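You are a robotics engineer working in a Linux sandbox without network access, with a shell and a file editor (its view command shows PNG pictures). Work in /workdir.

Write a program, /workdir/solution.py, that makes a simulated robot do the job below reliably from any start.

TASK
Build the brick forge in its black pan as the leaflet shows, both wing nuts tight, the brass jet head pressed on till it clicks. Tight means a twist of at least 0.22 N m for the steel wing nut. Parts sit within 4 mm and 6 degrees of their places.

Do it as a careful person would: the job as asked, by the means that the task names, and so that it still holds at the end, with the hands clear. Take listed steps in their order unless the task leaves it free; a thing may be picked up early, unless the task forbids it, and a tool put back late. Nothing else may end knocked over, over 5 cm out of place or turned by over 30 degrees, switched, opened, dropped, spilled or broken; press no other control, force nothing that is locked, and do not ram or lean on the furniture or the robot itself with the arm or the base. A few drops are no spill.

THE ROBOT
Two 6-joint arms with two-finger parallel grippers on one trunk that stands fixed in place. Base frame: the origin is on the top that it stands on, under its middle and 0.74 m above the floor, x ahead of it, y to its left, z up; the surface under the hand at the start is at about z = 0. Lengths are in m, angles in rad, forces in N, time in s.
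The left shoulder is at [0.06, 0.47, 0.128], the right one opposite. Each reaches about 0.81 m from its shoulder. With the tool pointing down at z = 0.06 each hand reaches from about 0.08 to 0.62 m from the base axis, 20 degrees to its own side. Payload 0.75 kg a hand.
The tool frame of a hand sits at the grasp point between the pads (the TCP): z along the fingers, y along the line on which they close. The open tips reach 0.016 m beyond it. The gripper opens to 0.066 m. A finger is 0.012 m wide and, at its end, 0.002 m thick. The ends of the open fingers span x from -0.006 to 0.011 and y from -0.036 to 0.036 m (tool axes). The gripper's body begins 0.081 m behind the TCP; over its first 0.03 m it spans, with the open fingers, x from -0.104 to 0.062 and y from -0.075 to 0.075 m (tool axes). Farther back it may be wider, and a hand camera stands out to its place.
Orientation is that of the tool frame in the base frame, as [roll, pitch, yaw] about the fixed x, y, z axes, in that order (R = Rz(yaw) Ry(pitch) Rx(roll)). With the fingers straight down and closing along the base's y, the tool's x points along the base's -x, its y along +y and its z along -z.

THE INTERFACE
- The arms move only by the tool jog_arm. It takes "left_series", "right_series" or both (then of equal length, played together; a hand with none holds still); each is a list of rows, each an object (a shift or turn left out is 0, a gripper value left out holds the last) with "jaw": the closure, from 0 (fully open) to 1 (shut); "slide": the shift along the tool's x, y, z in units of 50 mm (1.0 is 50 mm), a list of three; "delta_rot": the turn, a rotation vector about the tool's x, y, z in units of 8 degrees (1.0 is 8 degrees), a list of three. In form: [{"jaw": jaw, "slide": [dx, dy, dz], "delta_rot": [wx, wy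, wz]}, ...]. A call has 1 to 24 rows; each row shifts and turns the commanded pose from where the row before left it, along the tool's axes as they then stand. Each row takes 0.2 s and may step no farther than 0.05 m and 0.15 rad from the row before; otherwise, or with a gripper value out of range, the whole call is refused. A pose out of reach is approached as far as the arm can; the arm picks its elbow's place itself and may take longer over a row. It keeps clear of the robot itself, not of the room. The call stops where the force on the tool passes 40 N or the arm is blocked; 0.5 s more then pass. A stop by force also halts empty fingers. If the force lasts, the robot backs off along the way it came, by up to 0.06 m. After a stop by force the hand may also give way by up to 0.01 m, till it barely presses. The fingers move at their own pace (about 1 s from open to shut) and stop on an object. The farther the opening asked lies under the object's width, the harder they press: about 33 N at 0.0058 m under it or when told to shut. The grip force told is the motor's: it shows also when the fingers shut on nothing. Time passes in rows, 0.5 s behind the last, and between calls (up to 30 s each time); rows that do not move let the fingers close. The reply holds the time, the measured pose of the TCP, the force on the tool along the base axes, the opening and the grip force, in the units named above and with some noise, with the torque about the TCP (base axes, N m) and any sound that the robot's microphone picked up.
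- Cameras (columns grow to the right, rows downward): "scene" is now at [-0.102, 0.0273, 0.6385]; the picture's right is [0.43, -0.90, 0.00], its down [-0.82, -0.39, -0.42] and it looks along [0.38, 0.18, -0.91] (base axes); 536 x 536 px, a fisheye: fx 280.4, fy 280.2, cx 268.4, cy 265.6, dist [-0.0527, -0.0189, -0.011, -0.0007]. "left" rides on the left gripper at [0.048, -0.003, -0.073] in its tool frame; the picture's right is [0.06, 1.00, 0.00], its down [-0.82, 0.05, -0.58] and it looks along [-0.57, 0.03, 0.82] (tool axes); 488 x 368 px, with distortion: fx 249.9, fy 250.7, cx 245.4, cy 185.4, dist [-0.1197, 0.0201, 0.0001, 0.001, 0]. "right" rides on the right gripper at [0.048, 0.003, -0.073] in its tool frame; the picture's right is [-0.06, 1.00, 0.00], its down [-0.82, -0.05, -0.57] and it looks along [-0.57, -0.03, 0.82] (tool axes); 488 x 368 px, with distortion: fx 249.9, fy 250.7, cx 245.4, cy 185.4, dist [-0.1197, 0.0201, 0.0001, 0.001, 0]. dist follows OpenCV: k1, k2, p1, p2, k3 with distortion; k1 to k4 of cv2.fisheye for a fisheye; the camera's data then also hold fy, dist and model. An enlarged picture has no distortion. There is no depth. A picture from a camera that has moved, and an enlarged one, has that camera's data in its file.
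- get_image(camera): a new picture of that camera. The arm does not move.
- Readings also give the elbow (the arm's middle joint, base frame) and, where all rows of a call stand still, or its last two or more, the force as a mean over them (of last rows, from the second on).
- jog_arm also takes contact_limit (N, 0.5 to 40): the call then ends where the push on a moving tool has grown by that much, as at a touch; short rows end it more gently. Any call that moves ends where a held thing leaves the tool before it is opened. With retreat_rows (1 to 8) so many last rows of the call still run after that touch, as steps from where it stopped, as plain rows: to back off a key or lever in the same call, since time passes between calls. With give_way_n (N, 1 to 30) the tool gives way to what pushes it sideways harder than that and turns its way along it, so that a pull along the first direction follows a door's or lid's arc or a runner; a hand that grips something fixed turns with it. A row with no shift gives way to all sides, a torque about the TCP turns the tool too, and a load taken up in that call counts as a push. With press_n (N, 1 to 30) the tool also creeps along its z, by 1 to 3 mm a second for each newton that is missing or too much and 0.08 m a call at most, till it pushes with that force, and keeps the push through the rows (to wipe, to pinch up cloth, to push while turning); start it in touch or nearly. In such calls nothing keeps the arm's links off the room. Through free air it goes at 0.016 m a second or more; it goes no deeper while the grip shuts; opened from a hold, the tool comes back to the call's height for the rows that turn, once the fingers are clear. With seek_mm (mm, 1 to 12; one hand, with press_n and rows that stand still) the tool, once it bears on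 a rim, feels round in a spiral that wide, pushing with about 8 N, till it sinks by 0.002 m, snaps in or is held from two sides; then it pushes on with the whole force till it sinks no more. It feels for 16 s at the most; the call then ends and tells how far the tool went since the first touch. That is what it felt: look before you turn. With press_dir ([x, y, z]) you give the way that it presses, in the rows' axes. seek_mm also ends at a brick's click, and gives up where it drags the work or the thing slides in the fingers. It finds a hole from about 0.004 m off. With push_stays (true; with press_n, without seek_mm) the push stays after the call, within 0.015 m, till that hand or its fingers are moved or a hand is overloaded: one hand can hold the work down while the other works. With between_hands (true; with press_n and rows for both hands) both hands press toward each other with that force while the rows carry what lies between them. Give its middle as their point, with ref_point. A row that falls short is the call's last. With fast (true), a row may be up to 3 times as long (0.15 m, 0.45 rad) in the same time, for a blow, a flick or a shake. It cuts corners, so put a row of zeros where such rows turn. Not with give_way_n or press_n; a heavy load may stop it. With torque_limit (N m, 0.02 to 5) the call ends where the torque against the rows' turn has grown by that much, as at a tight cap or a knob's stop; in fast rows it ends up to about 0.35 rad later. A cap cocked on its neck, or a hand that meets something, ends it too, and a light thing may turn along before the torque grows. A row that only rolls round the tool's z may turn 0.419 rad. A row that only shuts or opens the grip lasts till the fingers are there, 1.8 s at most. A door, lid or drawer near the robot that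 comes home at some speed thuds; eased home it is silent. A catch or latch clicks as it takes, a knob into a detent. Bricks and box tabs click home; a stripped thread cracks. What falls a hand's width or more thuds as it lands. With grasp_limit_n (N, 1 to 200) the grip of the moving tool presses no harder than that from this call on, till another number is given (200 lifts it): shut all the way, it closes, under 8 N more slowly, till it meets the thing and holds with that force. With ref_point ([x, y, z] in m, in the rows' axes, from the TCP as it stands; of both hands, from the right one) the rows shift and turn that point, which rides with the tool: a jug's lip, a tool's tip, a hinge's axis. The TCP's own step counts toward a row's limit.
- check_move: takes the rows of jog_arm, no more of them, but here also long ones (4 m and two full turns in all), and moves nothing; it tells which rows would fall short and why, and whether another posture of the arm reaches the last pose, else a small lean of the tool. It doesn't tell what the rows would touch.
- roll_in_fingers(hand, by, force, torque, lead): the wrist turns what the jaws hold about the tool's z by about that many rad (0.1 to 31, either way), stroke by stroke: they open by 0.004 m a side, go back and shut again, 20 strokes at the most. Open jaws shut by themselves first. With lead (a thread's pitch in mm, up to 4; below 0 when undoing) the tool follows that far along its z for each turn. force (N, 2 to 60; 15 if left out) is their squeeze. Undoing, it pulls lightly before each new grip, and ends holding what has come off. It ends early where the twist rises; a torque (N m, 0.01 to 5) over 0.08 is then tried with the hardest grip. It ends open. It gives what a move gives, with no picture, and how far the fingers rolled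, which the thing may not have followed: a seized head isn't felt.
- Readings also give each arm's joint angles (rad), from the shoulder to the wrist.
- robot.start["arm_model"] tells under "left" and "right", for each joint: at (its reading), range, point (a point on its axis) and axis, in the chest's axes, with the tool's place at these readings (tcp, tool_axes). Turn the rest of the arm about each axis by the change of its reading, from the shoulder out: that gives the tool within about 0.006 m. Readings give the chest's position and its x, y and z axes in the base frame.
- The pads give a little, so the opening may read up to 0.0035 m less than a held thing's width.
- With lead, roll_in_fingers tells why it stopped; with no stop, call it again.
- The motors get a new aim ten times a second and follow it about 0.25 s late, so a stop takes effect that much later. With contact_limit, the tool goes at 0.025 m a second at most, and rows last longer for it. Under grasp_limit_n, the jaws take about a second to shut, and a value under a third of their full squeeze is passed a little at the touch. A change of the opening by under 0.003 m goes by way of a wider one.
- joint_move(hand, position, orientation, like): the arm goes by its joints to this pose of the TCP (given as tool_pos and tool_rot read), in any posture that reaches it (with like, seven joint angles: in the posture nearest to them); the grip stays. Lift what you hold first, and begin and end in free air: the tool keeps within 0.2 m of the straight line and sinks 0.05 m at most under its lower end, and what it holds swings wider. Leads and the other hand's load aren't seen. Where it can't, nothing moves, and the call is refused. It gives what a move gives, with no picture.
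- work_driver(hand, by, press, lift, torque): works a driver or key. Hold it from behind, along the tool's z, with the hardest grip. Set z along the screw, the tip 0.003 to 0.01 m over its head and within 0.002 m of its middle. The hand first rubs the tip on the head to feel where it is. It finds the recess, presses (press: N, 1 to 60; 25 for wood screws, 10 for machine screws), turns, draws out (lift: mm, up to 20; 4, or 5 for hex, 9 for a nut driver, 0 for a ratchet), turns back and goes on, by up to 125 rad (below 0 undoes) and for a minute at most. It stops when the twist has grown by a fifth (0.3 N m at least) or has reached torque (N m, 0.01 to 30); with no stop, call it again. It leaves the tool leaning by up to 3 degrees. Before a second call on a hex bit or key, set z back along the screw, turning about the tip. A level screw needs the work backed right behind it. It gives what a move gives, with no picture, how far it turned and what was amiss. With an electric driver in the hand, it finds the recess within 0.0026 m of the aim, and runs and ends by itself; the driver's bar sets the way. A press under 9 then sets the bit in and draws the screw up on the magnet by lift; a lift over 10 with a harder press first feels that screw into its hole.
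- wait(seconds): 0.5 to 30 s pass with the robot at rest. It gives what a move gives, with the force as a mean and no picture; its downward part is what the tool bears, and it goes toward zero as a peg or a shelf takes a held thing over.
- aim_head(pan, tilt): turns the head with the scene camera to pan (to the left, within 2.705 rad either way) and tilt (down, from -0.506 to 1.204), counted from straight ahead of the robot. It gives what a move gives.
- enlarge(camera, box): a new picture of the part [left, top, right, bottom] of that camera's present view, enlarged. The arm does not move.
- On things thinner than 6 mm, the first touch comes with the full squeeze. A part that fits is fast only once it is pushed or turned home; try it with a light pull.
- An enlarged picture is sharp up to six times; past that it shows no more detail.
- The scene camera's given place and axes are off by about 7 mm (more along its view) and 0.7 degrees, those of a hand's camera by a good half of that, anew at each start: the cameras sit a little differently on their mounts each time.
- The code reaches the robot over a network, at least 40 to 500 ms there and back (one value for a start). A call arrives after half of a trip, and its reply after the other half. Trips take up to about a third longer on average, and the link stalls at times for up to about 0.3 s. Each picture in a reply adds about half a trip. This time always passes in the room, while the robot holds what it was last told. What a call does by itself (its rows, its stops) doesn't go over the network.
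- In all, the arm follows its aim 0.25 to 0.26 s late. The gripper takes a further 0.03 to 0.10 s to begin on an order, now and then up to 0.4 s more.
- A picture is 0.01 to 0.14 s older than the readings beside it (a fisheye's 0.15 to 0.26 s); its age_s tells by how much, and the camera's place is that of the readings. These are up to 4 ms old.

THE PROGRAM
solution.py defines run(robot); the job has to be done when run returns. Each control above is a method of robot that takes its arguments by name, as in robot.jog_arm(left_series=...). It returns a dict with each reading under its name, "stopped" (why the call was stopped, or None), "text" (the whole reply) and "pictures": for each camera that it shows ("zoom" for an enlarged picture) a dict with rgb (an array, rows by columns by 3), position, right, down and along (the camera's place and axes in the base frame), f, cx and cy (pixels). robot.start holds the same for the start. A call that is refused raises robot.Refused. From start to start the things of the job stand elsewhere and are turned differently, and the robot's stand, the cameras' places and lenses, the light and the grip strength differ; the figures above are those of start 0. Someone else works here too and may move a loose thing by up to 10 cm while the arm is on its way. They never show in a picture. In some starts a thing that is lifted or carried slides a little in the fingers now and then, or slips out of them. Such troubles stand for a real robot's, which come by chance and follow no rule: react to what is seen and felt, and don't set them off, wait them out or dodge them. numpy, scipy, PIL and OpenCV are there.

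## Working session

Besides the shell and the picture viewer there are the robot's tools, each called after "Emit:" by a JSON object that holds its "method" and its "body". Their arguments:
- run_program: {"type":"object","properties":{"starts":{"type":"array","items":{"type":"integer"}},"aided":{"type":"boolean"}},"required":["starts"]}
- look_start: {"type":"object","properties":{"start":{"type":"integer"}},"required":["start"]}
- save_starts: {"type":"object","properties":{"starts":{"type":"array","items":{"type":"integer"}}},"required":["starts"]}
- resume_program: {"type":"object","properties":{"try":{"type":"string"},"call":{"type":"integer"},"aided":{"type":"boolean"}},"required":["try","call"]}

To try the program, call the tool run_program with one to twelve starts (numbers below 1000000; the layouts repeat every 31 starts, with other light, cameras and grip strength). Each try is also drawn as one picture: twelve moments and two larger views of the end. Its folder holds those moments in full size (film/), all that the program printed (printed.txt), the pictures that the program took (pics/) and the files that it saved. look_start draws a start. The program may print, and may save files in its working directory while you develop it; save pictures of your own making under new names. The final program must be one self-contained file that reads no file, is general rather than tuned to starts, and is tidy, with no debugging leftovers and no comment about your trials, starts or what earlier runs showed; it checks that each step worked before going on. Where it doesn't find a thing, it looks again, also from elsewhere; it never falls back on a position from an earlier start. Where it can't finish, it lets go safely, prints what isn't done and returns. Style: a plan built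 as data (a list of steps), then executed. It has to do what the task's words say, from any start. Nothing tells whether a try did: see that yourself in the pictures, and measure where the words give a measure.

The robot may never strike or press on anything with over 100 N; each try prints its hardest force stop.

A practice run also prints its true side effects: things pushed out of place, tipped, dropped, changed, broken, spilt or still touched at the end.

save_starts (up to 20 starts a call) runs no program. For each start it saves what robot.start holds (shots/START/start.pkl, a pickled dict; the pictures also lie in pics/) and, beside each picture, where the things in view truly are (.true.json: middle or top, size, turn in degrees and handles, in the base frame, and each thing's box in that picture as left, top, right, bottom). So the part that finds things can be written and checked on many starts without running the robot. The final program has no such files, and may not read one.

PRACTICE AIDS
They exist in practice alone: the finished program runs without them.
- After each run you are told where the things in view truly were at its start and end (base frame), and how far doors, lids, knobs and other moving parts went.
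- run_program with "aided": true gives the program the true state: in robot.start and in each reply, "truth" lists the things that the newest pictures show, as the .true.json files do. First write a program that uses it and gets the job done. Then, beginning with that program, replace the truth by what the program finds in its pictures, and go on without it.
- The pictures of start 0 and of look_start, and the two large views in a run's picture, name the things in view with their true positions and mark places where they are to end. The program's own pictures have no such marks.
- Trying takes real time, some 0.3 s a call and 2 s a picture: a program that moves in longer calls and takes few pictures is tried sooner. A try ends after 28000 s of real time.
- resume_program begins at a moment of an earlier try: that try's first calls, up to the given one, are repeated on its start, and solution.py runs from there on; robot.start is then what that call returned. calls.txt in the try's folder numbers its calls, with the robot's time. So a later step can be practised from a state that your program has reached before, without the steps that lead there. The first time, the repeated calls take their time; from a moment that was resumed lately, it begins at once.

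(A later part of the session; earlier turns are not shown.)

```bash
cd /workdir; sed -n 1,380p src/p7*.py
```

```text
# ---------------------------------------------------------------- looking

HOVER = 0.06
AROUND = np.array([X, Y, Z, -X, -Y, -Z])
PARKED = {side: tool_pose(p + (0.22, 0.04 * np.sign(p[1]), 0.19), np.sign(p[1]) * 0.18) for side, p in SHOULDERS.items()}
# Where a hand searches from: its distance from the shoulder, and its bearing, yaw and lean toward the middle (degrees).
LOOKOUTS = [[(0.52, 28, 85, 20)], [(0.25, 0, 0, 0), (0.44, 10, 70, 0), (0.44, 40, 20, 0), (0.3, 70, 100, 0), (0.2, 40, 160, 0)]]
SIGHTED = spread(np.array([5, 5, 0.2]), np.array([0.1, 0.1, 6]))
NUDGED = spread(np.array([3, 3, 0.2]), np.array([0.1, 0.1, 3]))
FALLEN, PROPPED = spread(2.5, 2.5), spread(3, 7)
SLIDE = spread(np.array([4, 0.2, 4]), np.array([0.7, 5, 1.0]))
YAWS = {kind: np.arange(*degrees) * DEG for kind, degrees in dict(
    brick=(0, 180, 7.5), fallen=(0, 360, 10), tube=(0, 1), jet=(0, 1), pan=(-30, 31, 5), leaflet=(-30, 31, 3)).items()}


class Eyes:
    """Keeps the belief about the world up to date."""

    def __init__(self, robot):
        self.robot, self.world = robot, World(robot)
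        self.arms, self.lens = self.world.arms, robot.start['pictures']['scene']
        self.frames = {side: (0, 0, *np.shape(robot.start['pictures'][side]['rgb'])[1::-1]) for side in self.arms}
        self.placed, self.begun = [], False

    def loose(self):
        return [name for name in self.world.poses if name not in self.placed and name not in self.world.holder]

    def missing(self):
        return [name for name in PARTS if name not in self.world.poses]

    def scene_view(self, points, least=90):
        """An enlarged picture of the scene camera that holds these points."""
        lens, Q = self.lens, apply(inv(self.world.at('scene')), points)
        angle = np.arctan2(np.hypot(Q[:, 0], Q[:, 1]), Q[:, 2])
        radius = lens['f'] * angle * np.polyval(np.r_[lens['dist'][::-1], 1], angle ** 2)
        pixels = unit(Q[:, :2]) * radius[:, None] + (lens['cx'], lens['cy'])
        middle, half = (pixels.max(0) + pixels.min(0)) / 2, max(np.ptp(pixels, axis=0).max() + 12, least) / 2
        return self.world.picture('scene', np.r_[middle - half, middle + half])

    def table_views(self):
        return [self.scene_view(np.array(list(itertools.product(xs, ys, (0, 0.09)))))
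                for xs in ((0.27, 0.68), (-0.04, 0.3)) for ys in ((0.14, 0.59), (-0.25, 0.25), (-0.59, -0.14))]

    def hand_view(self, side):
        return self.world.picture(side, self.frames[side])

    def outline(self, names):
        return np.vstack([apply(self.world.at(name), solid.edges[0]) for name in names for solid in SHAPES[PARTS[name]]])

    def study(self, view, names):
        """Measures the named parts in a view; returns the fits of those that show."""
        fits = {name: self.world.measure(view, name) for name in names}
        return {name: fit for name, fit in fits.items() if fit}

    def weigh(self, name, views):
        """Measures a part in the views, in the order that suits them all best.  Above zero: it is there."""
        before, results = self.world.belief(), []
        for order in itertools.permutations(views):
            self.world.believe(before)
            fits = [fit for view in order for fit in self.study(view, [name]).values()]
            results.append((sum(fit.count * (fit.share - 0.5) for fit in fits), self.world.belief()))
            if all(fit.share > 0.7 for fit in fits):
                break
        score, belief = max(results, key=lambda row: row[0])
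        self.world.believe(belief)
        return score

    def look(self, side, name, also=()):
        """Looks at a part with this hand's camera and the scene camera.  Tells whether it is where expected."""
        views = [self.hand_view(side), self.scene_view(self.outline([name, *also]))]
        for view in views:
            self.study(view, [other for other in self.placed if other != name])
        return self.weigh(name, views) > 0

    def seek(self, side, name, near):
        """Searches for a part near a point."""
        self.world.forget(name)
        self.find([name], [self.hand_view(side), self.scene_view(near + 0.12 * AROUND)])

    def see_lying(self, side, name):
        """Tells apart, from nearby, the ways of lying that look alike from afar."""
        world, kind, view = self.world, PARTS[name], self.hand_view(side)
        before, under, found = world.belief(), ground(kind, world.at(name)), []
        under = inv(world.at('pan')) @ planar(*under[:2, 3], heading(under), under[2, 3])
        for rest, yaw in itertools.product(RESTS[kind][1:], (0, np.pi)):
            world.believe(before)
            world.seat(name, 'pan', under @ turn(Z, yaw) @ rest, FALLEN + level(SIGHTED, rest) / 2)
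            fit = world.measure(view, name)
            found.append((fit.share if fit else 0, world.belief()))
        share, belief = max(found, key=lambda row: row[0])
        world.believe(belief if share > 0.6 else before)

    def expect(self, side, name):
        """Looks at a loose part.  If it is not there, it is sought nearby."""
        if not self.look(side, name):
            self.seek(side, name, self.world.at(name)[:3, 3])
            raise Trouble(f'the {name} is not where it should be')

    def vacated(self, names):
        """Those of the named things in whose place the scene camera sees the bare table."""
        if not names:
            return []
        clues = Clues(self.scene_view(self.outline(names)), self.world.scene('scene', names))
        gone = [name for name in names if clues.vacant(self.world.at(name), PARTS[name])]
        return gone if len(names) == 1 else [name for name in gone if self.vacated([name])]

    def candidates(self, kind, sources):
        """Yields poses at which the colours suggest a thing of this kind, whether it lies askew there, and the source.

        Once the job has begun, a part may also have fallen against or onto other things.
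        """
        upset = self.begun and kind in ASKEW
        grounds = [[(self.world.at('pan'), HOLDER[:1])] if 'pan' in self.world.poses else []] + [self.world.part_solids()[1:]] * upset
        terrains = [Terrain(ground, 0) for ground in grounds]
        for number, rest in enumerate(RESTS[kind] + (ASKEW[kind] if upset else [])):
            yaws = YAWS['fallen'] if number else YAWS.get(kind, YAWS['brick'])
            for heaped, terrain in enumerate(terrains):
                found = [(*sighting, clues) for clues in sources for sighting in clues.sightings(kind, rest, terrain, yaws)]
                found = [row for row in found if not heaped or row[1][2, 3] > rest[2, 3] + 0.007]
                for _, T, clues in sorted(found, key=lambda row: -row[0])[:8]:
                    yield T, heaped or number >= len(RESTS[kind]), clues

    def find(self, names, views, least=1.28):
        """Searches the views for things whose place is not known.  A clear sighting scores nearly 2."""
        world = self.world
        for view in views:
            view.T = world.at(view.camera)
        sources = [Clues(view, world.scene(view.camera)) for view in views] if names else []
        for name in names:
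            kind, best = PARTS[name], (1.0 if name == 'leaflet' else least, None, None, None)
            for T, askew, clues in self.candidates(kind, sources):
                doubt = level(SIGHTED, T) + askew * PROPPED
                world.put(name, T, doubt)
                fit = world.measure(clues.view, name, need=np.inf)
                world.forget(name)
                if fit and fit.share > 0.5:
                    seen = T @ twist(fit.motion)
                    against = min([other.support(seen, kind) for other in sources if other.view.camera != clues.view.camera] + [0])
                    score = fit.share + clues.support(seen, kind) + against - 0.1 * askew
                    resting = planar(*seen[:2, 3], heading(seen @ inv(T)), T[2, 3]) @ pose(T[:3, :3])
                    best = max(best, (score, seen if askew else resting, doubt, clues.view), key=lambda row: row[0])
                if best[0] > 1.8:
                    break
            _, T, doubt, view = best
            if view:
                world.put(name, T, doubt)
                world.measure(view, name)
                for clues in sources:
                    clues.view.T = world.at(clues.view.camera)
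                    clues.add(world.at(name), SHAPES[kind])


# ---------------------------------------------------------------- moving

class Mover(Eyes):
    """Moves the hands, with what they hold, by the belief about the world."""

    def obstacles(self, but=()):
        return self.world.part_solids(but) + ([(self.world.at('pan'), SHED)] if 'pan' in self.world.poses else [])

    def held(self, side):
        return [name for name, holder in self.world.holder.items() if holder == side]

    def carried_points(self, side):
        return np.vstack([finger_points(self.arms[side].opening), PALM_SKIN]
                         + [apply(self.world.poses[name], SKINS[PARTS[name]]) for name in self.held(side)])

    def follow(self, side, Ts, **options):
        stopped = self.arms[side].follow(self.world.joints(side, Ts), **options)
        if stopped:
            raise Trouble(f'the {side} arm was {stopped}')

    def move(self, side, goal, step, **options):
        self.follow(side, line(self.world.tool(side), eased(side, goal), step), **options)

    def travel(self, side, goal):
        """Takes the hand, and what it holds, over and around everything to the tool pose goal."""
        arm = self.arms[side]
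        arm.sync()
        if not within_reach(side, self.world.tool(side)):
            arm.follow([arm.q.clip(LIMITS[0] + 0.08, LIMITS[1] - 0.08)])
        held, start = self.held(side), self.world.tool(side)
        obstacles = self.obstacles(held) + self.world.hand_solids(OTHER[side])
        for room in MARGINS:
            found = list(routes(side, start, eased(side, goal), self.carried_points(side), Terrain(obstacles, 0.8 * room), room,
                                cruise=0.15 if room > 0.02 and not held else 0))
            if found:
                break
        else:
            raise Trouble(f'no way for the {side} hand')
        up, across, down = found[-1]
        stride = 1 if held else int(room / 0.01)
        for leg in (up, across[::-stride][::-1], down):
            if np.abs(leg[-1] - self.world.tool(side)).max() > 0.004 or len(leg) > 2:
                self.follow(side, leg)

    def park(self, side):
        if np.linalg.norm(self.world.tool(side)[:3, 3] - PARKED[side][:3, 3]) > 0.06:
            self.travel(side, PARKED[side])

    def foot(self, side):
        """Points in the tool's frame that matter most when the hand goes down: the held part's foot, or the fingertips."""
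        for name in self.held(side):
            x, y, _ = SHAPES[PARTS[name]][0].half
            return apply(self.world.poses[name], [(a * x, b * y, 0) for a in (-0.8, 0.8) for b in (-0.8, 0.8)])
        return np.array([(x, y, 0.01) for x in (-0.02, 0.02) for y in (-0.02, 0.02)])

    def miss(self, side, goal):
        """How far the foot is from its place at the tool pose goal; height counts less."""
        foot = self.foot(side)
        return np.linalg.norm((apply(goal, foot) - apply(self.world.tool(side), foot)) * (1, 1, 0.3), axis=1).max()

    def nudge(self, side, goal, free=True):
        """A short move of the foot toward goal with the least travel of the joints, sparing the sticky shoulder."""
        arm, T, frames = self.arms[side], self.world.tool(side), self.world.links(side)[0]
        here, there = apply(T, self.foot(side)), apply(goal, self.foot(side))
        weights = np.r_[np.tile((0.5, 0.5, 0.3), 4), np.full(3, 0.06)]
        A = weights[:, None] * np.vstack([screws(frames, p)[:3] for p in here] + [screws(frames, 0 * Z)[3:]])
        b = weights * np.r_[(there - here).ravel(), rotvec(goal[:3, :3] @ T[:3, :3].T)]
        damping = np.full(6, 0.02 ** 2)
        change = np.linalg.solve(A.T @ A + np.diag(damping), A.T @ b)
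        if -0.3 * DEG < change[1] * arm.way[1] < 0 or change[1] < 0 and arm.overloaded():
            damping[1] = 1e3
            change = np.linalg.solve(A.T @ A + np.diag(damping), A.T @ b)
        rows = int(np.abs(there - here).max() / 0.003) + 1
        stopped = arm.follow(np.linspace(arm.q, arm.q + change, rows + 1)[1:], free)
        if stopped:
            raise Trouble(f'the {side} arm was {stopped}')

    def bring(self, side, goal, tolerance, tries=8):
        """Moves the tool straight to goal and corrects it until the foot is there."""
        goal = eased(side, goal)
        if np.abs(goal - self.world.tool(side)).max() > 0.012:
            self.move(side, goal, 0.01)
        for _ in range(tries):
            if self.miss(side, goal) < tolerance:
                return
            self.nudge(side, goal)

    def look_from(self, side, p, yaw, lean=0.0):
        """A picture of the hand's camera from high over the table, or None where the hand cannot get there."""
        self.park(OTHER[side])
        goal = tool_pose(p, yaw, lean)
        if not within_reach(side, goal) or clearance(goal[None], self.carried_points(side), self.obstacles())[0] < 0.025:
            return None
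        self.travel(side, goal)
        return self.hand_view(side)

    def calibrate(self, side):
        """Learns the errors of an arm and its camera from looks at the pan."""
        centre = self.world.at('pan')[:3, 3]
        bearing = np.arctan2(*(centre - SHOULDERS[side])[1::-1])
        for swing, lean in ((-70, 0), (0, 15), (70, 0)):
            yaw = bearing + swing * DEG
            view = self.look_from(side, centre - rot(bearing * Z) @ X * 0.09 - rot(yaw * Z) @ X * 0.07 + 0.2 * Z, yaw, lean * DEG)
            if view:
                self.study(view, self.placed)

    def survey(self, **options):
        """Looks over the whole table, with the hands out of the way, for whatever is missing or has moved."""
        for side in self.arms:
            self.park(side)
        for name in self.vacated(self.loose()):
            self.world.forget(name)
        if self.missing():
            views = self.table_views()
            self.find([name for name in self.missing() if name == 'pan'], views)
            self.find(self.missing(), views, **options)

    def search(self):
        """Looks for what is still missing with the hands' cameras; at last, a doubtful sighting has to do."""
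        for lookouts in LOOKOUTS:
            for side, shoulder in SHOULDERS.items():
                for distance, bearing, yaw, lean in lookouts:
                    inward = -np.sign(shoulder[1]) * DEG
                    p = shoulder * (1, 1, 0) + rot(inward * bearing * Z) @ X * distance + 0.21 * Z
                    view = self.look_from(side, p, inward * yaw, lean * DEG) if self.missing() else None
                    if view:
                        self.study(view, self.placed)
                        self.find(self.missing(), [view])
        if self.missing():
            self.survey(least=1.05)


# ---------------------------------------------------------------- picking and setting down

# The pads take a part that lies in the pose rest across the y there, with the TCP at this height and at one of these
# shifts along x.  A fallen part is then turned about that y into its rest with the number righted.
Grip = namedtuple('Grip', 'width height shifts rest righted', defaults=((0,), np.eye(4), None))
# Mass, whether the part is round where it is gripped, the number of turns that leave it the same, and its grips.
Kind = namedtuple('Kind', 'mass round symmetry grips')
KINDS = dict(
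    tile=Kind(0.39, False, 2, [Grip(0.052, 0.026)]),
    back=Kind(0.3, False, 2, [Grip(0.032, 0.075)]),
    wall=Kind(0.35, False, 2, [Grip(0.032, 0.075, (0, -0.008, -0.016))]),
    door=Kind(0.25, False, 2, [Grip(0.032, 0.06, (0, -0.02)), Grip(0.032, 0.045, (0,), RESTS['door'][1], 0),
                               Grip(0.055, 0.023, (0,), RESTS['door'][2], 1)]),
    roof=Kind(0.6, True, 2, [Grip(0.0284, 0.049)]),
    nut=Kind(0.03, False, 2, [Grip(2 * HUB_R, 0.0195), Grip(0.047, 0.022, (0,), turn(Z, np.pi / 2))]
             + [Grip(0.047, 0, (0,), shift(-0.011) @ rest, righted) for rest, righted in zip(RESTS['nut'][1:], (0, 0, 1))]
             + [Grip(0.0045, 0.029, (0,), shift(wing)) for wing in (-0.0185, 0.0185)]),
    tube=Kind(0.1, True, 12, [Grip(0.021, 0.097), Grip(0.021, 0.119), Grip(0.021, 0.0145, (0,), shift(-0.03) @ RESTS['tube'][1], 0)]),
    jet=Kind(0.1, True, 12, [Grip(0.03, 0.024), Grip(0.03, 0.04), Grip(0.03, 0.015, (0,), RESTS['jet'][1], 0)]))
LEANS = np.array([0, 10, 20, 27, 34, 41, 48, -15, -27, -34]) * DEG
TIPPING = np.array([34, 41, 48, 55, -34, -41, -48, -55]) * DEG
ROLLS = np.arange(-35, 36, 5) * DEG     # of a hand that takes a brick aslant, about the brick's length
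WEDGED = 22         # N of pull that no loose part withstands
AIMS = (0, 0), (0, 0), (0.002, 0), (-0.002, 0), (0, 0.002), (0, -0.002)     # tried in turn where a part meets a rim

# A part of this kind goes to the pose place in the frame of the part base.  It comes by way of lead @ place,
# and would first meet a rim at the height touch over its place.  The hand may lean by the angles leans.
Step = namedtuple('Step', 'title action kind base place lead touch leans grip', defaults=(None,) * 5 + (LEANS, 0))
# One way to do a step: the part, the hand, its opening and its pose in the part's frame.  The place is one of
# the poses that look the same as the step's own, spot.
Task = namedtuple('Task', 'cost name side opening tool base place lead touch spot grip', defaults=(None,) * 2)
# A part is slid over the table: the hand takes it at the pose tool and follows the path, both in the frame of the part as it lay.
Drag = namedtuple('Drag', 'cost name side opening tool path')


def cheapest(tasks):
    return min((task for task in tasks if task and np.isfinite(task.cost)), key=lambda task: task.cost, default=None)


class Job(Mover):
    """Picks parts up and sets them down."""

    def __init__(self, robot):
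        super().__init__(robot)
        self.done, self.tried = [], []      # the tasks of the steps done, and those begun for the present one
        self.turned = {}                    # how far each nut has been turned on its rod
        self.wedged = None                  # the part that did not follow a pull
        self.widths = {}                    # of each part between the pads, as it was last picked up

    def grasps(self, step):
        """Tool poses in the part's frame and their costs, which are infinite where the hand would end in the table."""
        spec, grip = KINDS[step.kind], KINDS[step.kind].grips[step.grip]
        yaws, tools, costs = np.arange(0, 360, 30 if spec.round and grip.righted is None else 180) * DEG, [], []
        ends = inv(self.world.at('pan')) @ self.world.at(step.base) @ step.place @ turn(Z, np.array([0, np.pi]))
        for yaw, lean, dx in itertools.product(yaws, step.leans, grip.shifts):
            height = max(grip.height, 0.001 - apply(tool_pose(0 * Z, 0, lean), FINGER_SKINS[1])[:, 2].min())
            tools.append(inv(grip.rest) @ turn(Z, yaw) @ tool_pose((dx * np.sign(lean), 0, height), 0, lean))
            cost = abs(lean) + (lean < 0) * 0.5 + (lean > 0.8) * 0.2 - 15 * dx + 0.3 * bool(step.grip)
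            costs.append(cost if over_table(ends @ tools[-1], grip.width).any() else np.inf)
        return np.array(tools), np.array(costs)

    def rate(self, side, Ts, opening, obstacles):
        """Cost of standing at each tool pose: it grows near obstacles and limits, and is infinite at them."""
        q, cost = backward(side, Ts), np.full(len(Ts), np.inf)
        k = np.flatnonzero(within_reach(side, Ts) & over_table(Ts, opening))
        if len(k):
            gap = np.minimum(clearance(Ts[k], finger_points(opening), obstacles, 0.01),
                             clearance(Ts[k], PALM_SKIN, obstacles, 0.016) - 0.006)
            cost[k] = (np.where(gap < 0.001, np.inf, np.maximum(0.01 - gap, 0) * 150)
                       + np.maximum(0.75 - q[k, 2], 0) * 3 + np.maximum(np.abs(q[k, 5]) - 2.5, 0))
        return cost

    def drawn_out(self, name, source):
        """Where a part at source has to be slid to before it can be lifted: out from under the pan's plate."""
        plate, points = (self.world.at('pan'), SHAPES['pan'][:1]), SKINS[PARTS[name]]
        low = points[apply(source, points)[:, 2] < FLOOR_Z - 0.001]
        over = Terrain([plate], 0.006)
        if apply(source, points)[:, 2].min() > 0.012 or Terrain([plate], 0.003).headroom(source, low) > -0.003:
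            return source
        others = [(T, [solid for solid in solids if solid is not plate[1][0]]) for T, solids in self.obstacles([name])]
        best = np.inf, source
        for angle in np.arange(0, 360, 15) * DEG:
            Ts = pose(p=np.outer(np.arange(1, 26) * 0.004, rot(angle * Z) @ X)) @ source
            clear = np.flatnonzero(over.headroom(Ts, low) > -0.003)
            if len(clear):
                gap = clearance(Ts[:clear[0] + 1], points, others, 0.01)
                best = min(best, (0.004 * clear[0] - 4 * gap.min() - 4 * gap[-1], Ts[clear[0]]), key=lambda row: row[0])
        return best[1]

    def taking(self, step, name, source, obstacles):
        """For each hand, the cost of each grasp of the part at the pose source, and the opening to come with."""
        (tools, costs), free, found = self.grasps(step), self.drawn_out(name, source), {}
        openings = np.minimum(KINDS[step.kind].grips[step.grip].width + np.array([0.02, 0.008]), OPEN)
        for side in self.arms:
            stops = [source @ tools, eased(side, source @ tools @ shift(z=-HOVER))] + [free @ tools] * (free is not source)
            rates = np.max([[self.rate(side, Ts, opening, obstacles) for opening in openings] for Ts in stops], 0) + [[0], [0.5]]
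```

```bash
cd /workdir; sed -n 381,760p src/p7*.py
```

```text
            rates += strain(side, backward(side, free @ tools), KINDS[step.kind].mass)
            again = sum(np.abs(tools - old.tool).max((1, 2)) < 0.2 for old in self.tried if (old.name, old.side) == (name, side))
            found[side] = costs + rates.min(0) + 0.25 * again, openings[rates.argmin(0)]
        return found

    def table_steps(self, name, source, righting=False):
        """For each grip that suits a part at the pose source, a Step that sets it down at the origin, as it lay or righted."""
        kind, number = PARTS[name], attitude(PARTS[name], source)
        return [Step('', None, kind, 'pan', RESTS[kind][grip.righted if righting else number], shift(z=0.02), 0.0,
                     TIPPING if righting else LEANS, k)
                for k, grip in enumerate(KINDS[kind].grips) if attitude(kind, grip.rest) == number]

    def access(self, name, source, obstacles, righting=False):
        """Cost of the easiest grasp of the part at the pose source."""
        return min((costs.min() for step in self.table_steps(name, source, righting)
                    for costs, _ in self.taking(step, name, source, obstacles).values()), default=np.inf)

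    def barred(self, side, T):
        """Whether the robot would not let the hand come to the tool pose T, so near to its own body."""
        hand = np.vstack([finger_points(OPEN), PALM_SKIN])
        return (clearance(T[None], hand, [(np.eye(4), TRUNK)], 0.06)[0] < 0.05
                and self.arms[side].barred(self.world.joints(side, np.array([PARKED[side], eased(side, T @ shift(z=-HOVER)), T]))))

    def choose(self, step, name, source):
        """The best Task that takes the part from the pose source to the step's place, or None."""
        spec, base, tools, tasks = KINDS[step.kind], self.world.at(step.base), self.grasps(step)[0], []
        obstacles, free, grip = self.obstacles([name]), self.drawn_out(name, source), spec.grips[step.grip]
        for side, (costs, openings) in self.taking(step, name, source, obstacles).items():
            k = np.flatnonzero(np.isfinite(costs))
            for i in range(spec.symmetry if len(k) else 0):
                place = step.place @ turn(Z, 2 * np.pi * i / spec.symmetry)
                there, before = base @ place @ tools[k], eased(side, base @ step.lead @ place @ tools[k])
                total = costs[k] + strain(side, backward(side, there), spec.mass) + np.max(
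                    [self.rate(side, Ts, grip.width + 0.008, obstacles) for Ts in (there, before, eased(side, there @ shift(z=-0.04)))], 0)
                tasks += [Task(cost, name, side, openings[j], tools[j], step.base, place, step.lead, step.touch, step.place, grip)
                          for cost, j in zip(total, k) if np.isfinite(cost)]
        terrain = Terrain(obstacles, 0.8 * MARGINS[-1]) if tasks else None
        for task in sorted(tasks, key=lambda task: task.cost)[:12]:
            hand = np.vstack([finger_points(task.opening), PALM_SKIN])
            trips = ((free @ task.tool, eased(task.side, base @ task.lead @ task.place @ task.tool),
                      np.vstack([finger_points(grip.width), PALM_SKIN, apply(inv(task.tool), SKINS[step.kind])])),
                     (PARKED[task.side], eased(task.side, source @ task.tool @ shift(z=-HOVER)), hand))
            if all(any(routes(task.side, *trip, terrain, MARGINS[-1])) for trip in trips) \
                    and not any(self.barred(task.side, T @ task.tool) for T in (source, base @ task.place)):
                return task
        return None

    def spots(self, name, rest, near, count):
        """Poses for a part in the attitude rest on roomy spots of the table, those near the given point first."""
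        kind, pan = PARTS[name], self.world.at('pan')
        grid = np.mgrid[0.11:0.56:0.03, -0.36:0.37:0.03, 0:np.pi * (2 if attitude(kind, rest) else 1):np.pi / 4].reshape(3, -1).T
        Ts = pose(rot(grid[:, 2:] * Z), grid * (1, 1, 0)) @ rest
        room = clearance(Ts, SKINS[kind][::3], self.obstacles([name]) + [(pan @ shift(z=-0.02), SHAPES['pan'][:1])], 0.05)
        cost, found = np.where(room > 0.015, np.linalg.norm(grid[:, :2] - near[:2], axis=1) - 4 * room, np.inf), []
        while len(found) < count and np.isfinite(cost.min()):
            k = cost.argmin()
            found.append(Ts[k])
            cost += np.where(np.arange(len(grid)) == k, np.inf, 0.05 * (np.abs(grid - grid[k]).max(1) < 0.07))
        return found

    def detour(self, name, onward, righting=False):
        """The best Task that sets the part down elsewhere on the table; its cost includes onward(its new pose)."""
        source, obstacles, best = self.world.at(name), self.obstacles([name]), []
        for step in self.table_steps(name, source, righting):
            tasks, middles = [], [self.spots(name, step.place, np.array([0.2, 0.2 * p[1]]), 16) for p in SHOULDERS.values()]
            if np.isfinite(min(costs.min() for costs, _ in self.taking(step, name, source, obstacles).values())):
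                for T in itertools.chain(*zip(*middles)):
                    cost = onward(T)
                    task = self.choose(step._replace(place=inv(self.world.at('pan')) @ T), name, source) if np.isfinite(cost) else None
                    tasks += [task._replace(cost=task.cost + cost)] if task else []
                    if len(tasks) == 6:
                        break
            best += tasks
        return cheapest(best)

    def aside(self, name, ghosts=()):
        """The Task that takes a part to where it is easy to pick up again and leaves the ghosts room, or None."""
        obstacles = self.obstacles([name]) + list(ghosts)
        return self.detour(name, lambda T: self.access(name, T, obstacles))

    def holds(self, name, side, tools, obstacles):
        """Cost of bringing the wide open hand to a part at each of these poses in its frame."""
        Ts = self.world.at(name) @ tools
        return np.maximum(self.rate(side, Ts, OPEN, obstacles), self.rate(side, eased(side, Ts @ shift(z=-HOVER)), OPEN, obstacles))

    def haul(self, name):
        """The best Drag that brings a far part within easy reach.  Taken aslant, the part tips to suit the pads."""
        kind, source, obstacles, drags = PARTS[name], self.world.at(name), self.obstacles([name]), []
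        moves = np.array([planar(*(distance * rot(angle * Z)[:2, 0]), yaw) for distance in (0.03, 0.05, 0.07, 0.1)
                          for angle in np.arange(0, 360, 22.5) * DEG for yaw in np.arange(-40, 41, 20) * DEG])
        moves = [move for move in moves if clearance(line(source, source @ move), SKINS[kind][::3], obstacles, 0.01).min() > 0.008]
        for side, yaw, lean in itertools.product(self.arms if moves else (), (0, np.pi), np.array([0, 20, -20]) * DEG):
            def hold(roll):
                return shift(z=KINDS[kind].grips[0].height - 0.003) @ turn(X, roll) @ tool_pose(0 * Z, yaw, lean)

            costs = self.holds(name, side, hold(ROLLS), self.obstacles()) + 2 * np.abs(ROLLS) + abs(lean)
            roll = ROLLS[costs.argmin()]
            ends = np.array(moves) @ hold(roll.clip(-10 * DEG, 10 * DEG))
            costs = costs.min() + self.rate(side, source @ ends, OPEN, obstacles)
            drags += [(cost + np.abs(untwist(move)) @ (3, 3, 0, 0, 0, 0.2), move, Drag(0, name, side, OPEN, hold(roll), end))
                      for cost, move, end in zip(costs, moves, ends) if np.isfinite(cost)]
        return cheapest(drag._replace(cost=1 + cost + self.access(name, source @ move, obstacles), path=line(drag.tool, drag.path, 0.004))
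                        for cost, move, drag in sorted(drags, key=lambda row: row[0])[:60])

    def pry(self, name):
        """The Drag that levers a wedged part out from under the plate by its free end, or first a Task that makes room for that."""
        kind, source, pan = PARTS[name], self.world.at(name), self.world.at('pan')
        jam = SKINS[kind][SHAPES['pan'][0].gap(apply(inv(pan) @ source, SKINS[kind]).T).argmin()] * (1, 1, 0)
        end = -np.sign(jam[0]) * (SHAPES[kind][0].half[0] - 0.018) * (not KINDS[kind].round) * X
        sense = np.sign(np.cross(end - jam, jam - apply(inv(source), pan[:3, 3]))[2])
        swing = pose(p=jam) @ turn(Z, sense * np.arange(1, 31) * 1.5 * DEG) @ pose(p=-jam)
        ghosts = [(source @ T, SHAPES[kind]) for T in swing[::-6]]
        for other in (other for other in self.loose() if other != name and PARTS[other] in KINDS):
            if clearance(self.world.at(other)[None], SKINS[PARTS[other]], ghosts, 0.05)[0] < 0.045:
                return self.aside(other, ghosts)
        tools = tool_pose(end + (KINDS[kind].grips[0].height - 0.004) * Z, np.array([0, np.pi]))
        return cheapest(Drag(cost, name, side, OPEN, tool, swing @ tool) for side in self.arms
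                        for tool, cost in zip(tools, self.holds(name, side, tools, self.obstacles([name]))
                                              + self.rate(side, source @ swing[-1] @ tools, OPEN, [])))

    def preliminary(self, step, name):
        """The Task or Drag that has to come first where the step cannot be done, or not well, with the part as it lies."""
        source, obstacles = self.world.at(name), self.obstacles([name])

        def onward(T):
            if attitude(step.kind, T):
                return self.access(name, T, obstacles, righting=True) + 1
            return getattr(self.choose(step, name, T), 'cost', np.inf) + 0.3

        access, fallen = self.access(name, source, obstacles), attitude(step.kind, source)
        tasks = [self.haul(name)] if access > 2 and not fallen else []
        if np.isfinite(access):
            return cheapest(tasks + [fallen and self.detour(name, onward, righting=True) or self.detour(name, onward)])
        return cheapest(tasks + [self.aside(other) for other in self.loose() if other != name and PARTS[other] in KINDS
                                 and np.isfinite(self.access(name, source, self.obstacles([name, other])))])

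    def fetch(self, step):
        """Picks up a part for the step.  First it may be freed, dragged, set down elsewhere or righted, or a neighbour be moved."""
        for rounds in range(7):
            names = [name for name in self.loose() if PARTS[name] == step.kind]
            direct = cheapest(self.choose(step, name, self.world.at(name)) for name in names)
            task = self.pry(self.wedged) if self.wedged in names else None
            if not task and direct and (rounds or direct.cost < 1.6):
                return self.pick(direct)
            task = task or cheapest([direct] + [self.preliminary(step, name) for name in names])
            if not task:
                break
            if task is direct:
                return self.pick(direct)
            self.drag(task) if isinstance(task, Drag) else self.set_down(self.pick(task))
        raise Trouble(f'no {step.kind} can be reached' if names else f'no {step.kind} is in sight')

    def unsteadiness(self, name, T):
        """The doubt about a part that was last seen at T: it may lie askew unless it rests on the bare table."""
        kind = PARTS[name]
        under, propped = ground(kind, T), clearance(T[None], SKINS[kind], [(self.world.at('pan'), HOLDER)])[0] < 0.005
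        return PROPPED if propped or under[2, 3] > 0.005 or tilt(under) > 3 * DEG else FALLEN if attitude(kind, T) else NUDGED

    def reach_for(self, task):
        """Brings the open fingers around a part, by sight."""
        world, name, side = self.world, task.name, task.side
        planned = world.at(name) @ task.tool
        self.park(OTHER[side])
        self.arms[side].grip(task.opening)
        self.travel(side, planned @ shift(z=-HOVER))
        world.loosen(name, self.unsteadiness(name, world.at(name)))
        self.expect(side, name)
        if attitude(PARTS[name], world.at(name)):
            self.see_lying(side, name)
        if np.abs(apply(planned, PALM_SKIN) - apply(world.at(name) @ task.tool, PALM_SKIN)).max() > 0.025:
            raise Trouble(f'the {name} lies otherwise than it seemed from afar')
        for other in self.vacated([other for other in self.loose() if other != name]):
            raise Trouble(f'the {other} has been moved')
        for back, tolerance in ((0.035, 0.0015), (0, 0.001)):
            self.bring(side, world.at(name) @ task.tool @ shift(z=-back), tolerance)
            fit = self.study(self.hand_view(side), [name]).get(name)
            if not fit or fit.share < 0.55:
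                self.expect(side, name)

    def drag(self, task):
        name, side, arm = task.name, task.side, self.arms[task.side]
        self.reach_for(task)
        path, self.wedged = self.world.at(name) @ task.path, None
        self.world.forget(name)
        arm.grip(0)
        self.follow(side, eased(side, path), free=False)
        arm.unload()
        arm.grip(OPEN)
        self.move(side, self.world.tool(side) @ shift(z=-HOVER), 0.008)
        self.seek(side, name, path[-1, :3, 3])

    def pick(self, task):
        self.tried.append(task)
        self.widths[task.name] = task.grip.width
        self.reach_for(task)
        self.close_on(task.name, task.side)
        self.slide_out(task)
        self.arms[task.side].load = KINDS[PARTS[task.name]].mass
        self.move(task.side, shift(z=0.015) @ self.world.tool(task.side), 0.005)
        self.check_hold(task)
        return task

    def slide_out(self, task):
        """Draws a gripped part along the table until nothing is over it."""
        for beyond in (0.004, 0.01, 0.016, 0.022):
            source, tool = self.world.at(task.name), self.world.tool(task.side)
            way = (self.drawn_out(task.name, source) - source)[:3, 3]
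            if not way.any():
                return
            for T in line(tool, pose(p=way + beyond * unit(way)) @ tool, 0.008):
                self.follow(task.side, eased(task.side, T[None]), free=False)
                if np.linalg.norm(self.arms[task.side].force[:2]) > WEDGED:
                    self.wedged = task.name
                    raise Trouble(f'the {task.name} is wedged under the pan')
            self.check_hold(task)
        raise Trouble(f'the {task.name} does not come out from under the pan')

    def close_on(self, name, side):
        arm = self.arms[side]
        arm.grip(0)
        arm.rest()
        if not self.grips(name, side):
            self.world.forget(name)
            raise Trouble(f'the fingers did not close on the {name}')
        self.world.hand_over(name, side)
        self.world.loosen(name, spread(1.2, 1.0))

    def grips(self, name, side):
        return -0.005 < self.arms[side].opening - self.widths[name] < 0.003

    def check_hold(self, task, also=()):
        """Measures anew how the part sits between the pads."""
        name, A = task.name, adjoint(inv(self.world.poses[task.name]))
        self.world.loosen(name, A @ SLIDE @ A.T + spread(0, 3 * Z) * KINDS[PARTS[name]].round)
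        if not self.grips(name, task.side) or not self.look(task.side, name, also):
            raise Trouble(f'the {name} does not sit in the hand as it did')

    def see_in_hand(self, name, side):
        """Finds out how a part sits between the pads after it has slid or swung far."""
        world, held, found = self.world, self.world.poses[name], []
        views = [self.hand_view(side), self.scene_view(apply(world.tool(side), 0.1 * AROUND))]
        A = adjoint(inv(held))
        world.loosen(name, A @ SLIDE @ A.T)
        for angle, slid in itertools.product(np.arange(-72, 73, 12) * DEG, (0, 0.01)):
            world.poses[name] = turn(Y, angle) @ pose(p=-slid * held[:3, 2]) @ held
            fits = [world.measure(view, name, need=np.inf) for view in views]
            found.append((sum(fit.count * (fit.share - 0.5) for fit in fits if fit), world.poses[name]))
        score, best = max(found, key=lambda row: row[0])
        world.poses[name] = best if score > 0 else held
        for view in views if score > 0 else ():
            self.study(view, [name])

    def tool_for(self, task, by=np.eye(4)):
        """The tool pose that has the held part at its place, moved by a motion in the frame of its base."""
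        return self.world.at(task.base) @ by @ task.place @ inv(self.world.poses[task.name])

    def offset(self, task):
        """The shift of the part's middle from its place, and the turn, in the axes of the place."""
        middle = shift(*SHAPES[PARTS[task.name]][0].middle)
        error = untwist(inv(self.world.at(task.base) @ task.place @ middle) @ self.world.at(task.name) @ middle)
        return error[:3], error[3:] * (1, 1, KINDS[PARTS[task.name]].symmetry == 2)

    def lower(self, task, press=0.002):
        """Carries the held part over its place, lines it up and lets it down until it bears."""
        side = task.side
        self.travel(side, self.tool_for(task, task.lead))
        self.check_hold(task, ['pan'])
        self.bring(side, self.tool_for(task, task.lead), 0.002)
        for aim in AIMS:
            self.bring(side, self.tool_for(task, shift(z=task.touch + 0.01)), 0.001)
            if not self.look(side, task.name, ['pan']):
                self.check_hold(task, ['pan'])
            self.bring(side, self.tool_for(task, shift(*aim, task.touch + 0.004)), 0.0006)
            self.move(side, self.tool_for(task, shift(*aim, -press)), 0.003, free=False)
            if self.offset(task)[0][2] > 0.0015:
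                self.move(side, self.tool_for(task, shift(*aim, -press - 0.003)), 0.003, free=False)
                self.check_hold(task, ['pan'])
            if self.offset(task)[0][2] < 0.0025:
                return
        raise Trouble(f'the {task.name} does not go down into its place')

    def let_go(self, name, side, opening):
        self.world.hand_over(name, None)
        self.arms[side].unload()
        self.arms[side].grip(opening)

    def release(self, name, side):
        self.let_go(name, side, self.widths[name] + 0.008)
        self.arms[side].rest()
        self.world.loosen(name, spread(2, 2))
        self.move(side, self.world.tool(side) @ shift(z=-0.05), 0.008)

    def set_down(self, task):
        """Puts a held part on a spot of the table."""
        self.travel(task.side, self.tool_for(task, task.lead))
        self.check_hold(task)
        self.bring(task.side, self.tool_for(task, shift(z=0.005)), 0.002)
        self.move(task.side, self.tool_for(task, shift(z=-0.003)), 0.002, free=False)
        self.release(task.name, task.side)
        self.world.seat(task.name, task.base, task.spot, self.unsteadiness(task.name, self.world.at(task.base) @ task.spot))
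        self.expect(task.side, task.name)

    def sits(self, task):
        shifted, turned = self.offset(task)
        return np.linalg.norm(shifted[:2]) < 0.0037 and shifted[2] < 0.003 and np.linalg.norm(turned) < 5 * DEG

    def confirm(self, task):
        """Looks whether the part that was let go sits in its place."""
        if not self.look(task.side, task.name, ['pan']) or not self.sits(task):
            raise Trouble(f'the {task.name} is not seen in its place')

    def arrived(self, step):
        """The Task of a part that has come to sit in the step's place although the attempt broke off, or None."""
        world, task = self.world, self.tried[-1]
        goal = world.at(step.base) @ step.place
        if PARTS[task.name] != step.kind or task.name in world.poses and np.linalg.norm((world.at(task.name) - goal)[:3, 3]) > 0.04:
            return None
        view = self.scene_view(np.vstack([self.outline(['pan']), apply(goal, SKINS[step.kind])]))
        self.study(view, self.placed)
        before, found = world.belief(), []
        for yaw in np.arange(0, 180, 20) * DEG if step.kind == 'nut' else (0, np.pi):
            world.believe(before)
            world.seat(task.name, step.base, step.place @ turn(Z, yaw), PROPPED)
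            fit = world.measure(view, task.name)
            found.append((fit.share if fit else 0, world.belief()))
        share, belief = max(found, key=lambda row: row[0])
        world.believe(belief if share > 0.65 else before)
        if share > 0.65:
            yaw = heading(inv(goal) @ world.at(task.name))
            task = task._replace(base=step.base, place=step.place @ turn(Z, yaw if step.kind == 'nut' else yaw - wrap(yaw, np.pi)))
            return task if self.sits(task) else None
        return None

    def recover(self):
        """After a trouble: frees the hands safely and looks again."""
        for side, arm in self.arms.items():
            arm.rest()
            for name in self.held(side):
                if name in self.placed:
                    self.let_go(name, side, OPEN)
                elif self.grips(name, side):
                    self.put_away(name, side)
                else:
                    self.world.forget(name)
                    arm.load = 0
            if np.linalg.norm(self.world.tool(side)[:3, 3] - PARKED[side][:3, 3]) > 0.06:
                arm.grip(min(arm.opening + 0.008, OPEN))
                back = eased(side, self.world.tool(side) @ shift(z=-0.04))
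                if within_reach(side, back):
                    self.move(side, back, 0.008)
        self.survey()

    def put_away(self, name, side):
        """Sets a held part down: straight down if it is just over the table, else on the nearest spot that suits the hand."""
        self.see_in_hand(name, side)
        kind, now, tool = PARTS[name], self.world.at(name), inv(self.world.poses[name])
        height = apply(now, SKINS[kind])[:, 2].min()
        goal = shift(z=-height) @ now @ tool
        if height > 0.02:
            rest = RESTS[kind][attitude(kind, now)]
            lean = unit(np.cross(now[2, :3], rest[2, :3])) * np.arccos(min(now[2, :3] @ rest[2, :3], 1))
            for share, T, yaw in itertools.product((0, 0.5, 1), self.spots(name, rest, now[:3, 3], 80), (0, np.pi)):
                goal = pose(p=T[:3, 3] * (1, 1, 0)) @ turn(Z, yaw) @ lying(kind, pose(T[:3, :3] @ rot(share * lean))) @ tool
                if self.rate(side, np.array([goal, shift(z=0.02) @ goal]), self.widths[name] + 0.02, self.obstacles([name])).max() < 0.5:
                    break
            else:
                raise Trouble(f'no room for the {name}')
            self.travel(side, shift(z=0.02) @ goal)
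            self.bring(side, shift(z=0.005) @ goal, 0.002)
        self.move(side, shift(z=-0.003) @ goal, 0.002, free=False)
        self.release(name, side)
        self.world.forget(name)
```

```bash
cd /workdir; cat src/p8*.py
```

```text
# ---------------------------------------------------------------- the steps

NUT_START_Z, NUT_SEAT_Z = ROD_Z - 0.0045, ROOF_Z + STRAP_Z + 0.0015
RUN_DOWN = 33.5     # turn from the start of the thread that leaves a nut just over the strap
STROKE_END = 2.6    # of the last joint, either way
CAUGHT = 6.5        # N of pull that a nut withstands only on its thread
TIGHT = 0.6         # N m as read; this includes the joint's own friction
DOOR_Z = 0.055


def make_room(job, step):
    """Moves away the parts that the growing forge would wall in."""
    bare = job.obstacles([name for name in job.loose() if PARTS[name] in KINDS])
    ghosts, frames = [], dict(pan=job.world.at('pan'))
    for later in (later for later in PLAN if later.lead is not None):
        for name in (name for name in job.loose() if PARTS[name] == later.kind):
            now, then = (job.access(name, job.world.at(name), obstacles) for obstacles in (bare, bare + ghosts))
            task = job.aside(name, ghosts) if then > max(now + 0.5, 1.6) else None
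            if task:
                job.set_down(job.pick(task))
        frames[later.kind] = frames[later.base] @ later.place
        ghosts.append((frames[later.kind], SHAPES[later.kind]))


def set_in(job, step):
    """Lets a part down into its place."""
    task = job.fetch(step)
    job.lower(task)
    job.release(task.name, task.side)
    job.confirm(task)
    return task


def start_nut(job, step):
    """Sets a nut on its rod and gives it its first turn; a light pull tells that the thread has caught."""
    task = job.fetch(step)
    side, arm = task.side, job.arms[task.side]
    task = task._replace(place=task.place @ turn(Z, job.world.joints(side, job.tool_for(task))[5] + STROKE_END))
    job.travel(side, job.tool_for(task, task.lead))
    for press in (0.003, 0.005, 0.007):
        job.bring(side, job.tool_for(task, shift(z=task.touch + 0.01)), 0.001)
        job.check_hold(task, ['pan'])
        job.bring(side, job.tool_for(task, shift(z=task.touch + 0.003)), 0.0006)
        job.move(side, job.tool_for(task, shift(z=-press)), 0.002, free=False)
        if arm.roll(2 * STROKE_END, 0.23):
            raise Trouble(f'the {task.name} does not turn')
        before = job.world.tool(side)
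        for lift in (0.003, 0.005, 0.007):
            job.move(side, shift(z=lift) @ before, 0.002, free=False)
            if arm.force[2] < -CAUGHT:
                job.let_go(task.name, side, OPEN)
                return task
        job.move(side, shift(z=0.015) @ before, 0.003)
        arm.roll(-2 * STROKE_END)
    raise Trouble(f'the thread of the {task.name} does not catch')


def nut_task(job, step):
    """The task by which a nut came onto the step's rod."""
    return next(task for task in job.done if task and np.allclose(task.place[:2, 3], step.place[:2, 3]))


def turn_nut(job, task, angle, doubt=3):
    """Notes that a nut has been screwed down by this angle, give or take doubt (degrees)."""
    yaw = heading(inv(job.world.at('pan')) @ job.world.at(task.name)) - angle
    job.turned[task.name] = job.turned.get(task.name, 2 * STROKE_END) + angle
    height = max(NUT_START_Z - PITCH * job.turned[task.name] / (2 * np.pi), NUT_SEAT_Z)
    job.world.seat(task.name, 'pan', planar(*task.place[:2, 3], yaw, height), spread(np.array([0.4, 0.4, 1]), np.array([1, 1, doubt])))


def see_wings(job, task):
    """Looks how far a nut has truly followed the fingers."""
    view, found = job.hand_view(task.side), []
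    job.world.loosen('roof', spread(0.5, 0.4))
    job.study(view, ['pan', 'roof'])
    for ahead in np.arange(-90, 90, 22.5) * DEG:
        turn_nut(job, task, ahead, 8)
        fit = job.world.measure(view, task.name, need=np.inf)
        found += [(fit.share, ahead - fit.motion[5])] if fit else []
        turn_nut(job, task, -ahead)
    share, ahead = max(found, default=(0, 0))
    if share < 0.6:
        raise Trouble(f'the {task.name} is not seen on its rod')
    turn_nut(job, task, ahead)
    job.study(view, [task.name])


def regrip_nut(job, task):
    """Brings the open hand to a nut on its rod, turned well back, and shuts it on the hub."""
    world, side, arm = job.world, task.side, job.arms[task.side]

    def grasp():
        goals = world.at(task.name) @ turn(Z, np.array([0, np.pi])) @ tool_pose(KINDS['nut'].grips[0].height * Z)
        return goals[np.argmin(np.abs(world.joints(side, goals)[:, 5] + 1.3))]

    turn_nut(job, task, 0)
    if np.linalg.norm((world.tool(side) - grasp())[:3, 3]) > 0.01:
        job.park(OTHER[side])
        arm.grip(OPEN)
        job.travel(side, grasp() @ shift(z=-0.035))
        see_wings(job, task)
        job.bring(side, world.tool(side) @ shift(*(inv(world.tool(side)) @ grasp())[:3, 3]), 0.003)
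    if arm.roll(world.joints(side, grasp())[5] - arm.q[5]):
        raise Trouble('the open hand met something')
    job.bring(side, grasp(), 0.001, 4)
    arm.grip(0)
    if not job.grips(task.name, side):
        raise Trouble(f'the fingers did not close on the hub of the {task.name}')


def screw(job, task, enough):
    """Screws a nut down by half turns, until it has made enough turns or is tight.  Tells whether it is tight."""
    arm = job.arms[task.side]
    for stroke in range(20):
        regrip_nut(job, task)
        start, far = arm.q[5], job.turned[task.name] + np.pi < RUN_DOWN + 1
        end = min(start + np.pi, 2.9)
        met = arm.roll(end - start, 0.27 if far else 0.14, torque_limit=0.2 if far else 0.12)
        for _ in range(60 if met else 0):
            if abs(arm.torque[2]) > TIGHT or arm.q[5] > end - 0.02:
                break
            arm.roll(0.1 if abs(arm.torque[2]) < 0.35 else 0.035, 0.04)
        tight, slipped = abs(arm.torque[2]) > TIGHT, not job.grips(task.name, task.side)
        turn_nut(job, task, arm.q[5] - start)
        if met:
            arm.roll(-0.15)
        arm.grip(OPEN)
        if met or slipped or stroke % 4 == 0:
            see_wings(job, task)
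        if tight or job.turned[task.name] > enough:
            return tight
    raise Trouble(f'the {task.name} does not get tight')


def run_down(job, step):
    """Runs a nut down to just over the strap.  Tightened alone, it would lever the roof up."""
    task = nut_task(job, step)
    if screw(job, task, RUN_DOWN - np.pi / 2):
        raise Trouble(f'the {task.name} binds above the strap')
    return task


def tighten(job, step):
    """Screws a nut down until it withstands the twist TIGHT, and looks whether it bears on the strap."""
    task = nut_task(job, step)._replace(place=step.place)
    screw(job, task, np.inf)
    job.move(task.side, shift(z=0.035) @ job.world.tool(task.side), 0.01)
    job.world.loosen(task.name, spread(np.array([0, 0, 3]), 0))
    if job.look(task.side, task.name, ['pan']) and job.offset(task)[0][2] > 0.003:
        raise Trouble(f'the {task.name} binds above the strap')
    return task


def press_on(job, step):
    """Sets the jet head on the tube and presses until it clicks."""
    task = job.fetch(step)
    side, arm = task.side, job.arms[task.side]
    arm.clicked = False
    job.lower(task)
    seat = job.tool_for(task)
    for depth in np.arange(0.006, 0.04, 0.003):
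        if arm.clicked or arm.force[2] > 32:
            break
        job.follow(side, (shift(z=-depth) @ seat)[None], free=False)
    arm.unload()
    if not arm.clicked:
        raise Trouble('the jet head did not click')
    job.release(task.name, task.side)
    return task


def lean_in(job, step):
    """Stands the door in its slot against the outer rim, leaning away from the roof so that the fingers have room."""
    task = job.fetch(step._replace(place=DOOR_LEANING))
    job.lower(task)
    job.move(task.side, job.tool_for(task, shift(-0.006, 0, -0.001)), 0.002, free=False)
    job.release(task.name, task.side)
    job.world.loosen(task.name, spread(2, 6))
    if not job.look(task.side, task.name, ['pan']):
        raise Trouble('the door is not seen in its slot')


def stand_door(job, step):
    """Leans the door into its slot and pushes its top toward the walls with the shut fingers."""
    world = job.world
    if 'door' not in world.poses or np.linalg.norm((inv(world.at('pan')) @ world.at('door') - step.place)[:3, 3]) > 0.006 \
            or tilt(world.at('door')) > 14 * DEG:
        lean_in(job, step)
    leaning = job.tried[-1]
    task, side = leaning._replace(place=planar(*step.place[:2, 3], heading(leaning.place), FLOOR_Z)), leaning.side
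    R = (world.at('pan') @ leaning.place @ leaning.tool)[:3, :3]

    def tips(p):
        return pose(R, p) @ shift(-0.003, 0, -0.016)

    top = apply(world.at('door'), DOOR_Z * Z)
    job.arms[side].grip(0)
    if np.linalg.norm(world.tool(side)[:3, 3] - top) > 0.1:
        job.travel(side, tips(top) @ shift(z=-0.04))
        job.look(side, 'door', ['pan'])
    job.bring(side, tips(top + 0.006 * Z), 0.001)
    job.move(side, tips(top - 0.003 * Z), 0.003, free=False)
    job.move(side, tips(apply(world.at('pan') @ task.place, (DOOR_Z - 0.008) * Z)), 0.002, free=False)
    job.move(side, world.tool(side) @ shift(z=-0.05), 0.008)
    job.arms[side].grip(OPEN)
    world.loosen('door', spread(2, np.array([10, 1, 2])))
    job.look(side, 'door', ['pan'])
    job.park(side)
    job.confirm(task)
    return task


DOOR_LEAN = 17 * DEG
DOOR_LEANING = shift(-0.129 + 0.01 * np.tan(DOOR_LEAN), 0, FLOOR_Z) @ turn(Y, -DOOR_LEAN) @ planar(0.016, 0, np.pi / 2)
UPRIGHT = np.zeros(1)

PLAN = [
    Step('make room around the pan', make_room),
    Step('lay the hearth tile', set_in, 'tile', 'pan', planar(-0.0165, 0, 0, FLOOR_Z), shift(z=0.028), 0.008),
    Step('stand the back wall', set_in, 'back', 'pan', planar(0.0755, 0, np.pi / 2, FLOOR_Z), shift(z=0.04), 0.016),
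    Step('stand the right wall', set_in, 'wall', 'pan', shift(-0.0165, -0.0475, FLOOR_Z), shift(-0.012, 0, 0.04), 0.016),
    Step('stand the left wall', set_in, 'wall', 'pan', shift(-0.0165, 0.0475, FLOOR_Z), shift(-0.012, 0, 0.04), 0.016),
    Step('lay the roof on', set_in, 'roof', 'pan', shift(z=ROOF_Z), shift(z=0.035), 0.016),
    Step('start the left wing nut', start_nut, 'nut', 'pan', shift(0, ROD_Y, NUT_START_Z), shift(z=0.02), 0.0045, UPRIGHT),
    Step('run the left wing nut down', run_down, 'nut', 'pan', shift(0, ROD_Y, NUT_SEAT_Z)),
    Step('start the right wing nut', start_nut, 'nut', 'pan', shift(0, -ROD_Y, NUT_START_Z), shift(z=0.02), 0.0045, UPRIGHT),
    Step('run the right wing nut down', run_down, 'nut', 'pan', shift(0, -ROD_Y, NUT_SEAT_Z)),
    Step('tighten the right wing nut', tighten, 'nut', 'pan', shift(0, -ROD_Y, NUT_SEAT_Z)),
    Step('tighten the left wing nut', tighten, 'nut', 'pan', shift(0, ROD_Y, NUT_SEAT_Z)),
    Step('tighten the right wing nut again', tighten, 'nut', 'pan', shift(0, -ROD_Y, NUT_SEAT_Z)),
    Step('put the burner tube in', set_in, 'tube', 'roof', shift(z=COLLAR_Z - FLANGE_Z), shift(z=0.07), 0.052),
    Step('press the jet head on', press_on, 'jet', 'tube', shift(z=TUBE_Z - 0.015), shift(z=0.04), 0.015),
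    Step('stand the door in its slot', stand_door, 'door', 'pan', planar(-0.1125, 0, np.pi / 2, FLOOR_Z), shift(-0.008, 0, 0.03), 0.01),
]
ATTEMPTS = 8


def prepare(job):
    """Finds everything and learns the errors of both arms."""
    job.robot.aim_head(pan=0, tilt=1.1)
    job.world.head = view_pose(job.robot.get_image(camera='scene')['pictures']['scene'])
    job.survey()
    if 'pan' in job.missing():
        job.search()
    if 'pan' in job.missing():
        raise Trouble('the pan is not in sight')
    job.placed.append('pan')
    for side in ('right', 'left'):
        job.calibrate(side)
    job.search()
    job.begun = True


def carry_out(job, step):
    """Does one step, with fresh looks and other grasps after a trouble."""
    job.tried = []
    for attempt in range(ATTEMPTS):
        try:
            if attempt:
                job.recover()
            task = job.arrived(step) if job.tried else None
            if not task:
                if step.lead is not None and not any(PARTS[name] == step.kind for name in job.loose()):
                    job.survey()
                    job.search()
                task = step.action(job, step)
        except (Trouble, job.robot.Refused) as trouble:
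            print(f'{step.title}: {trouble}')
        else:
            job.done.append(task)
            job.placed += [task.name] if task and task.name not in job.placed else []
            return
    raise Trouble(f'could not {step.title}')


def run(robot):
    job = Job(robot)
    try:
        prepare(job)
        for step in PLAN:
            carry_out(job, step)
        for side in job.arms:
            job.park(side)
        print('The forge is built.')
    except (Trouble, robot.Refused) as trouble:
        print(f'Stopped: {trouble}.  Not done:', ', '.join(step.title for step in PLAN[len(job.done):]))
        try:
            job.recover()
        except (Trouble, robot.Refused) as trouble:
            print(f'The hands are not clear: {trouble}')
```

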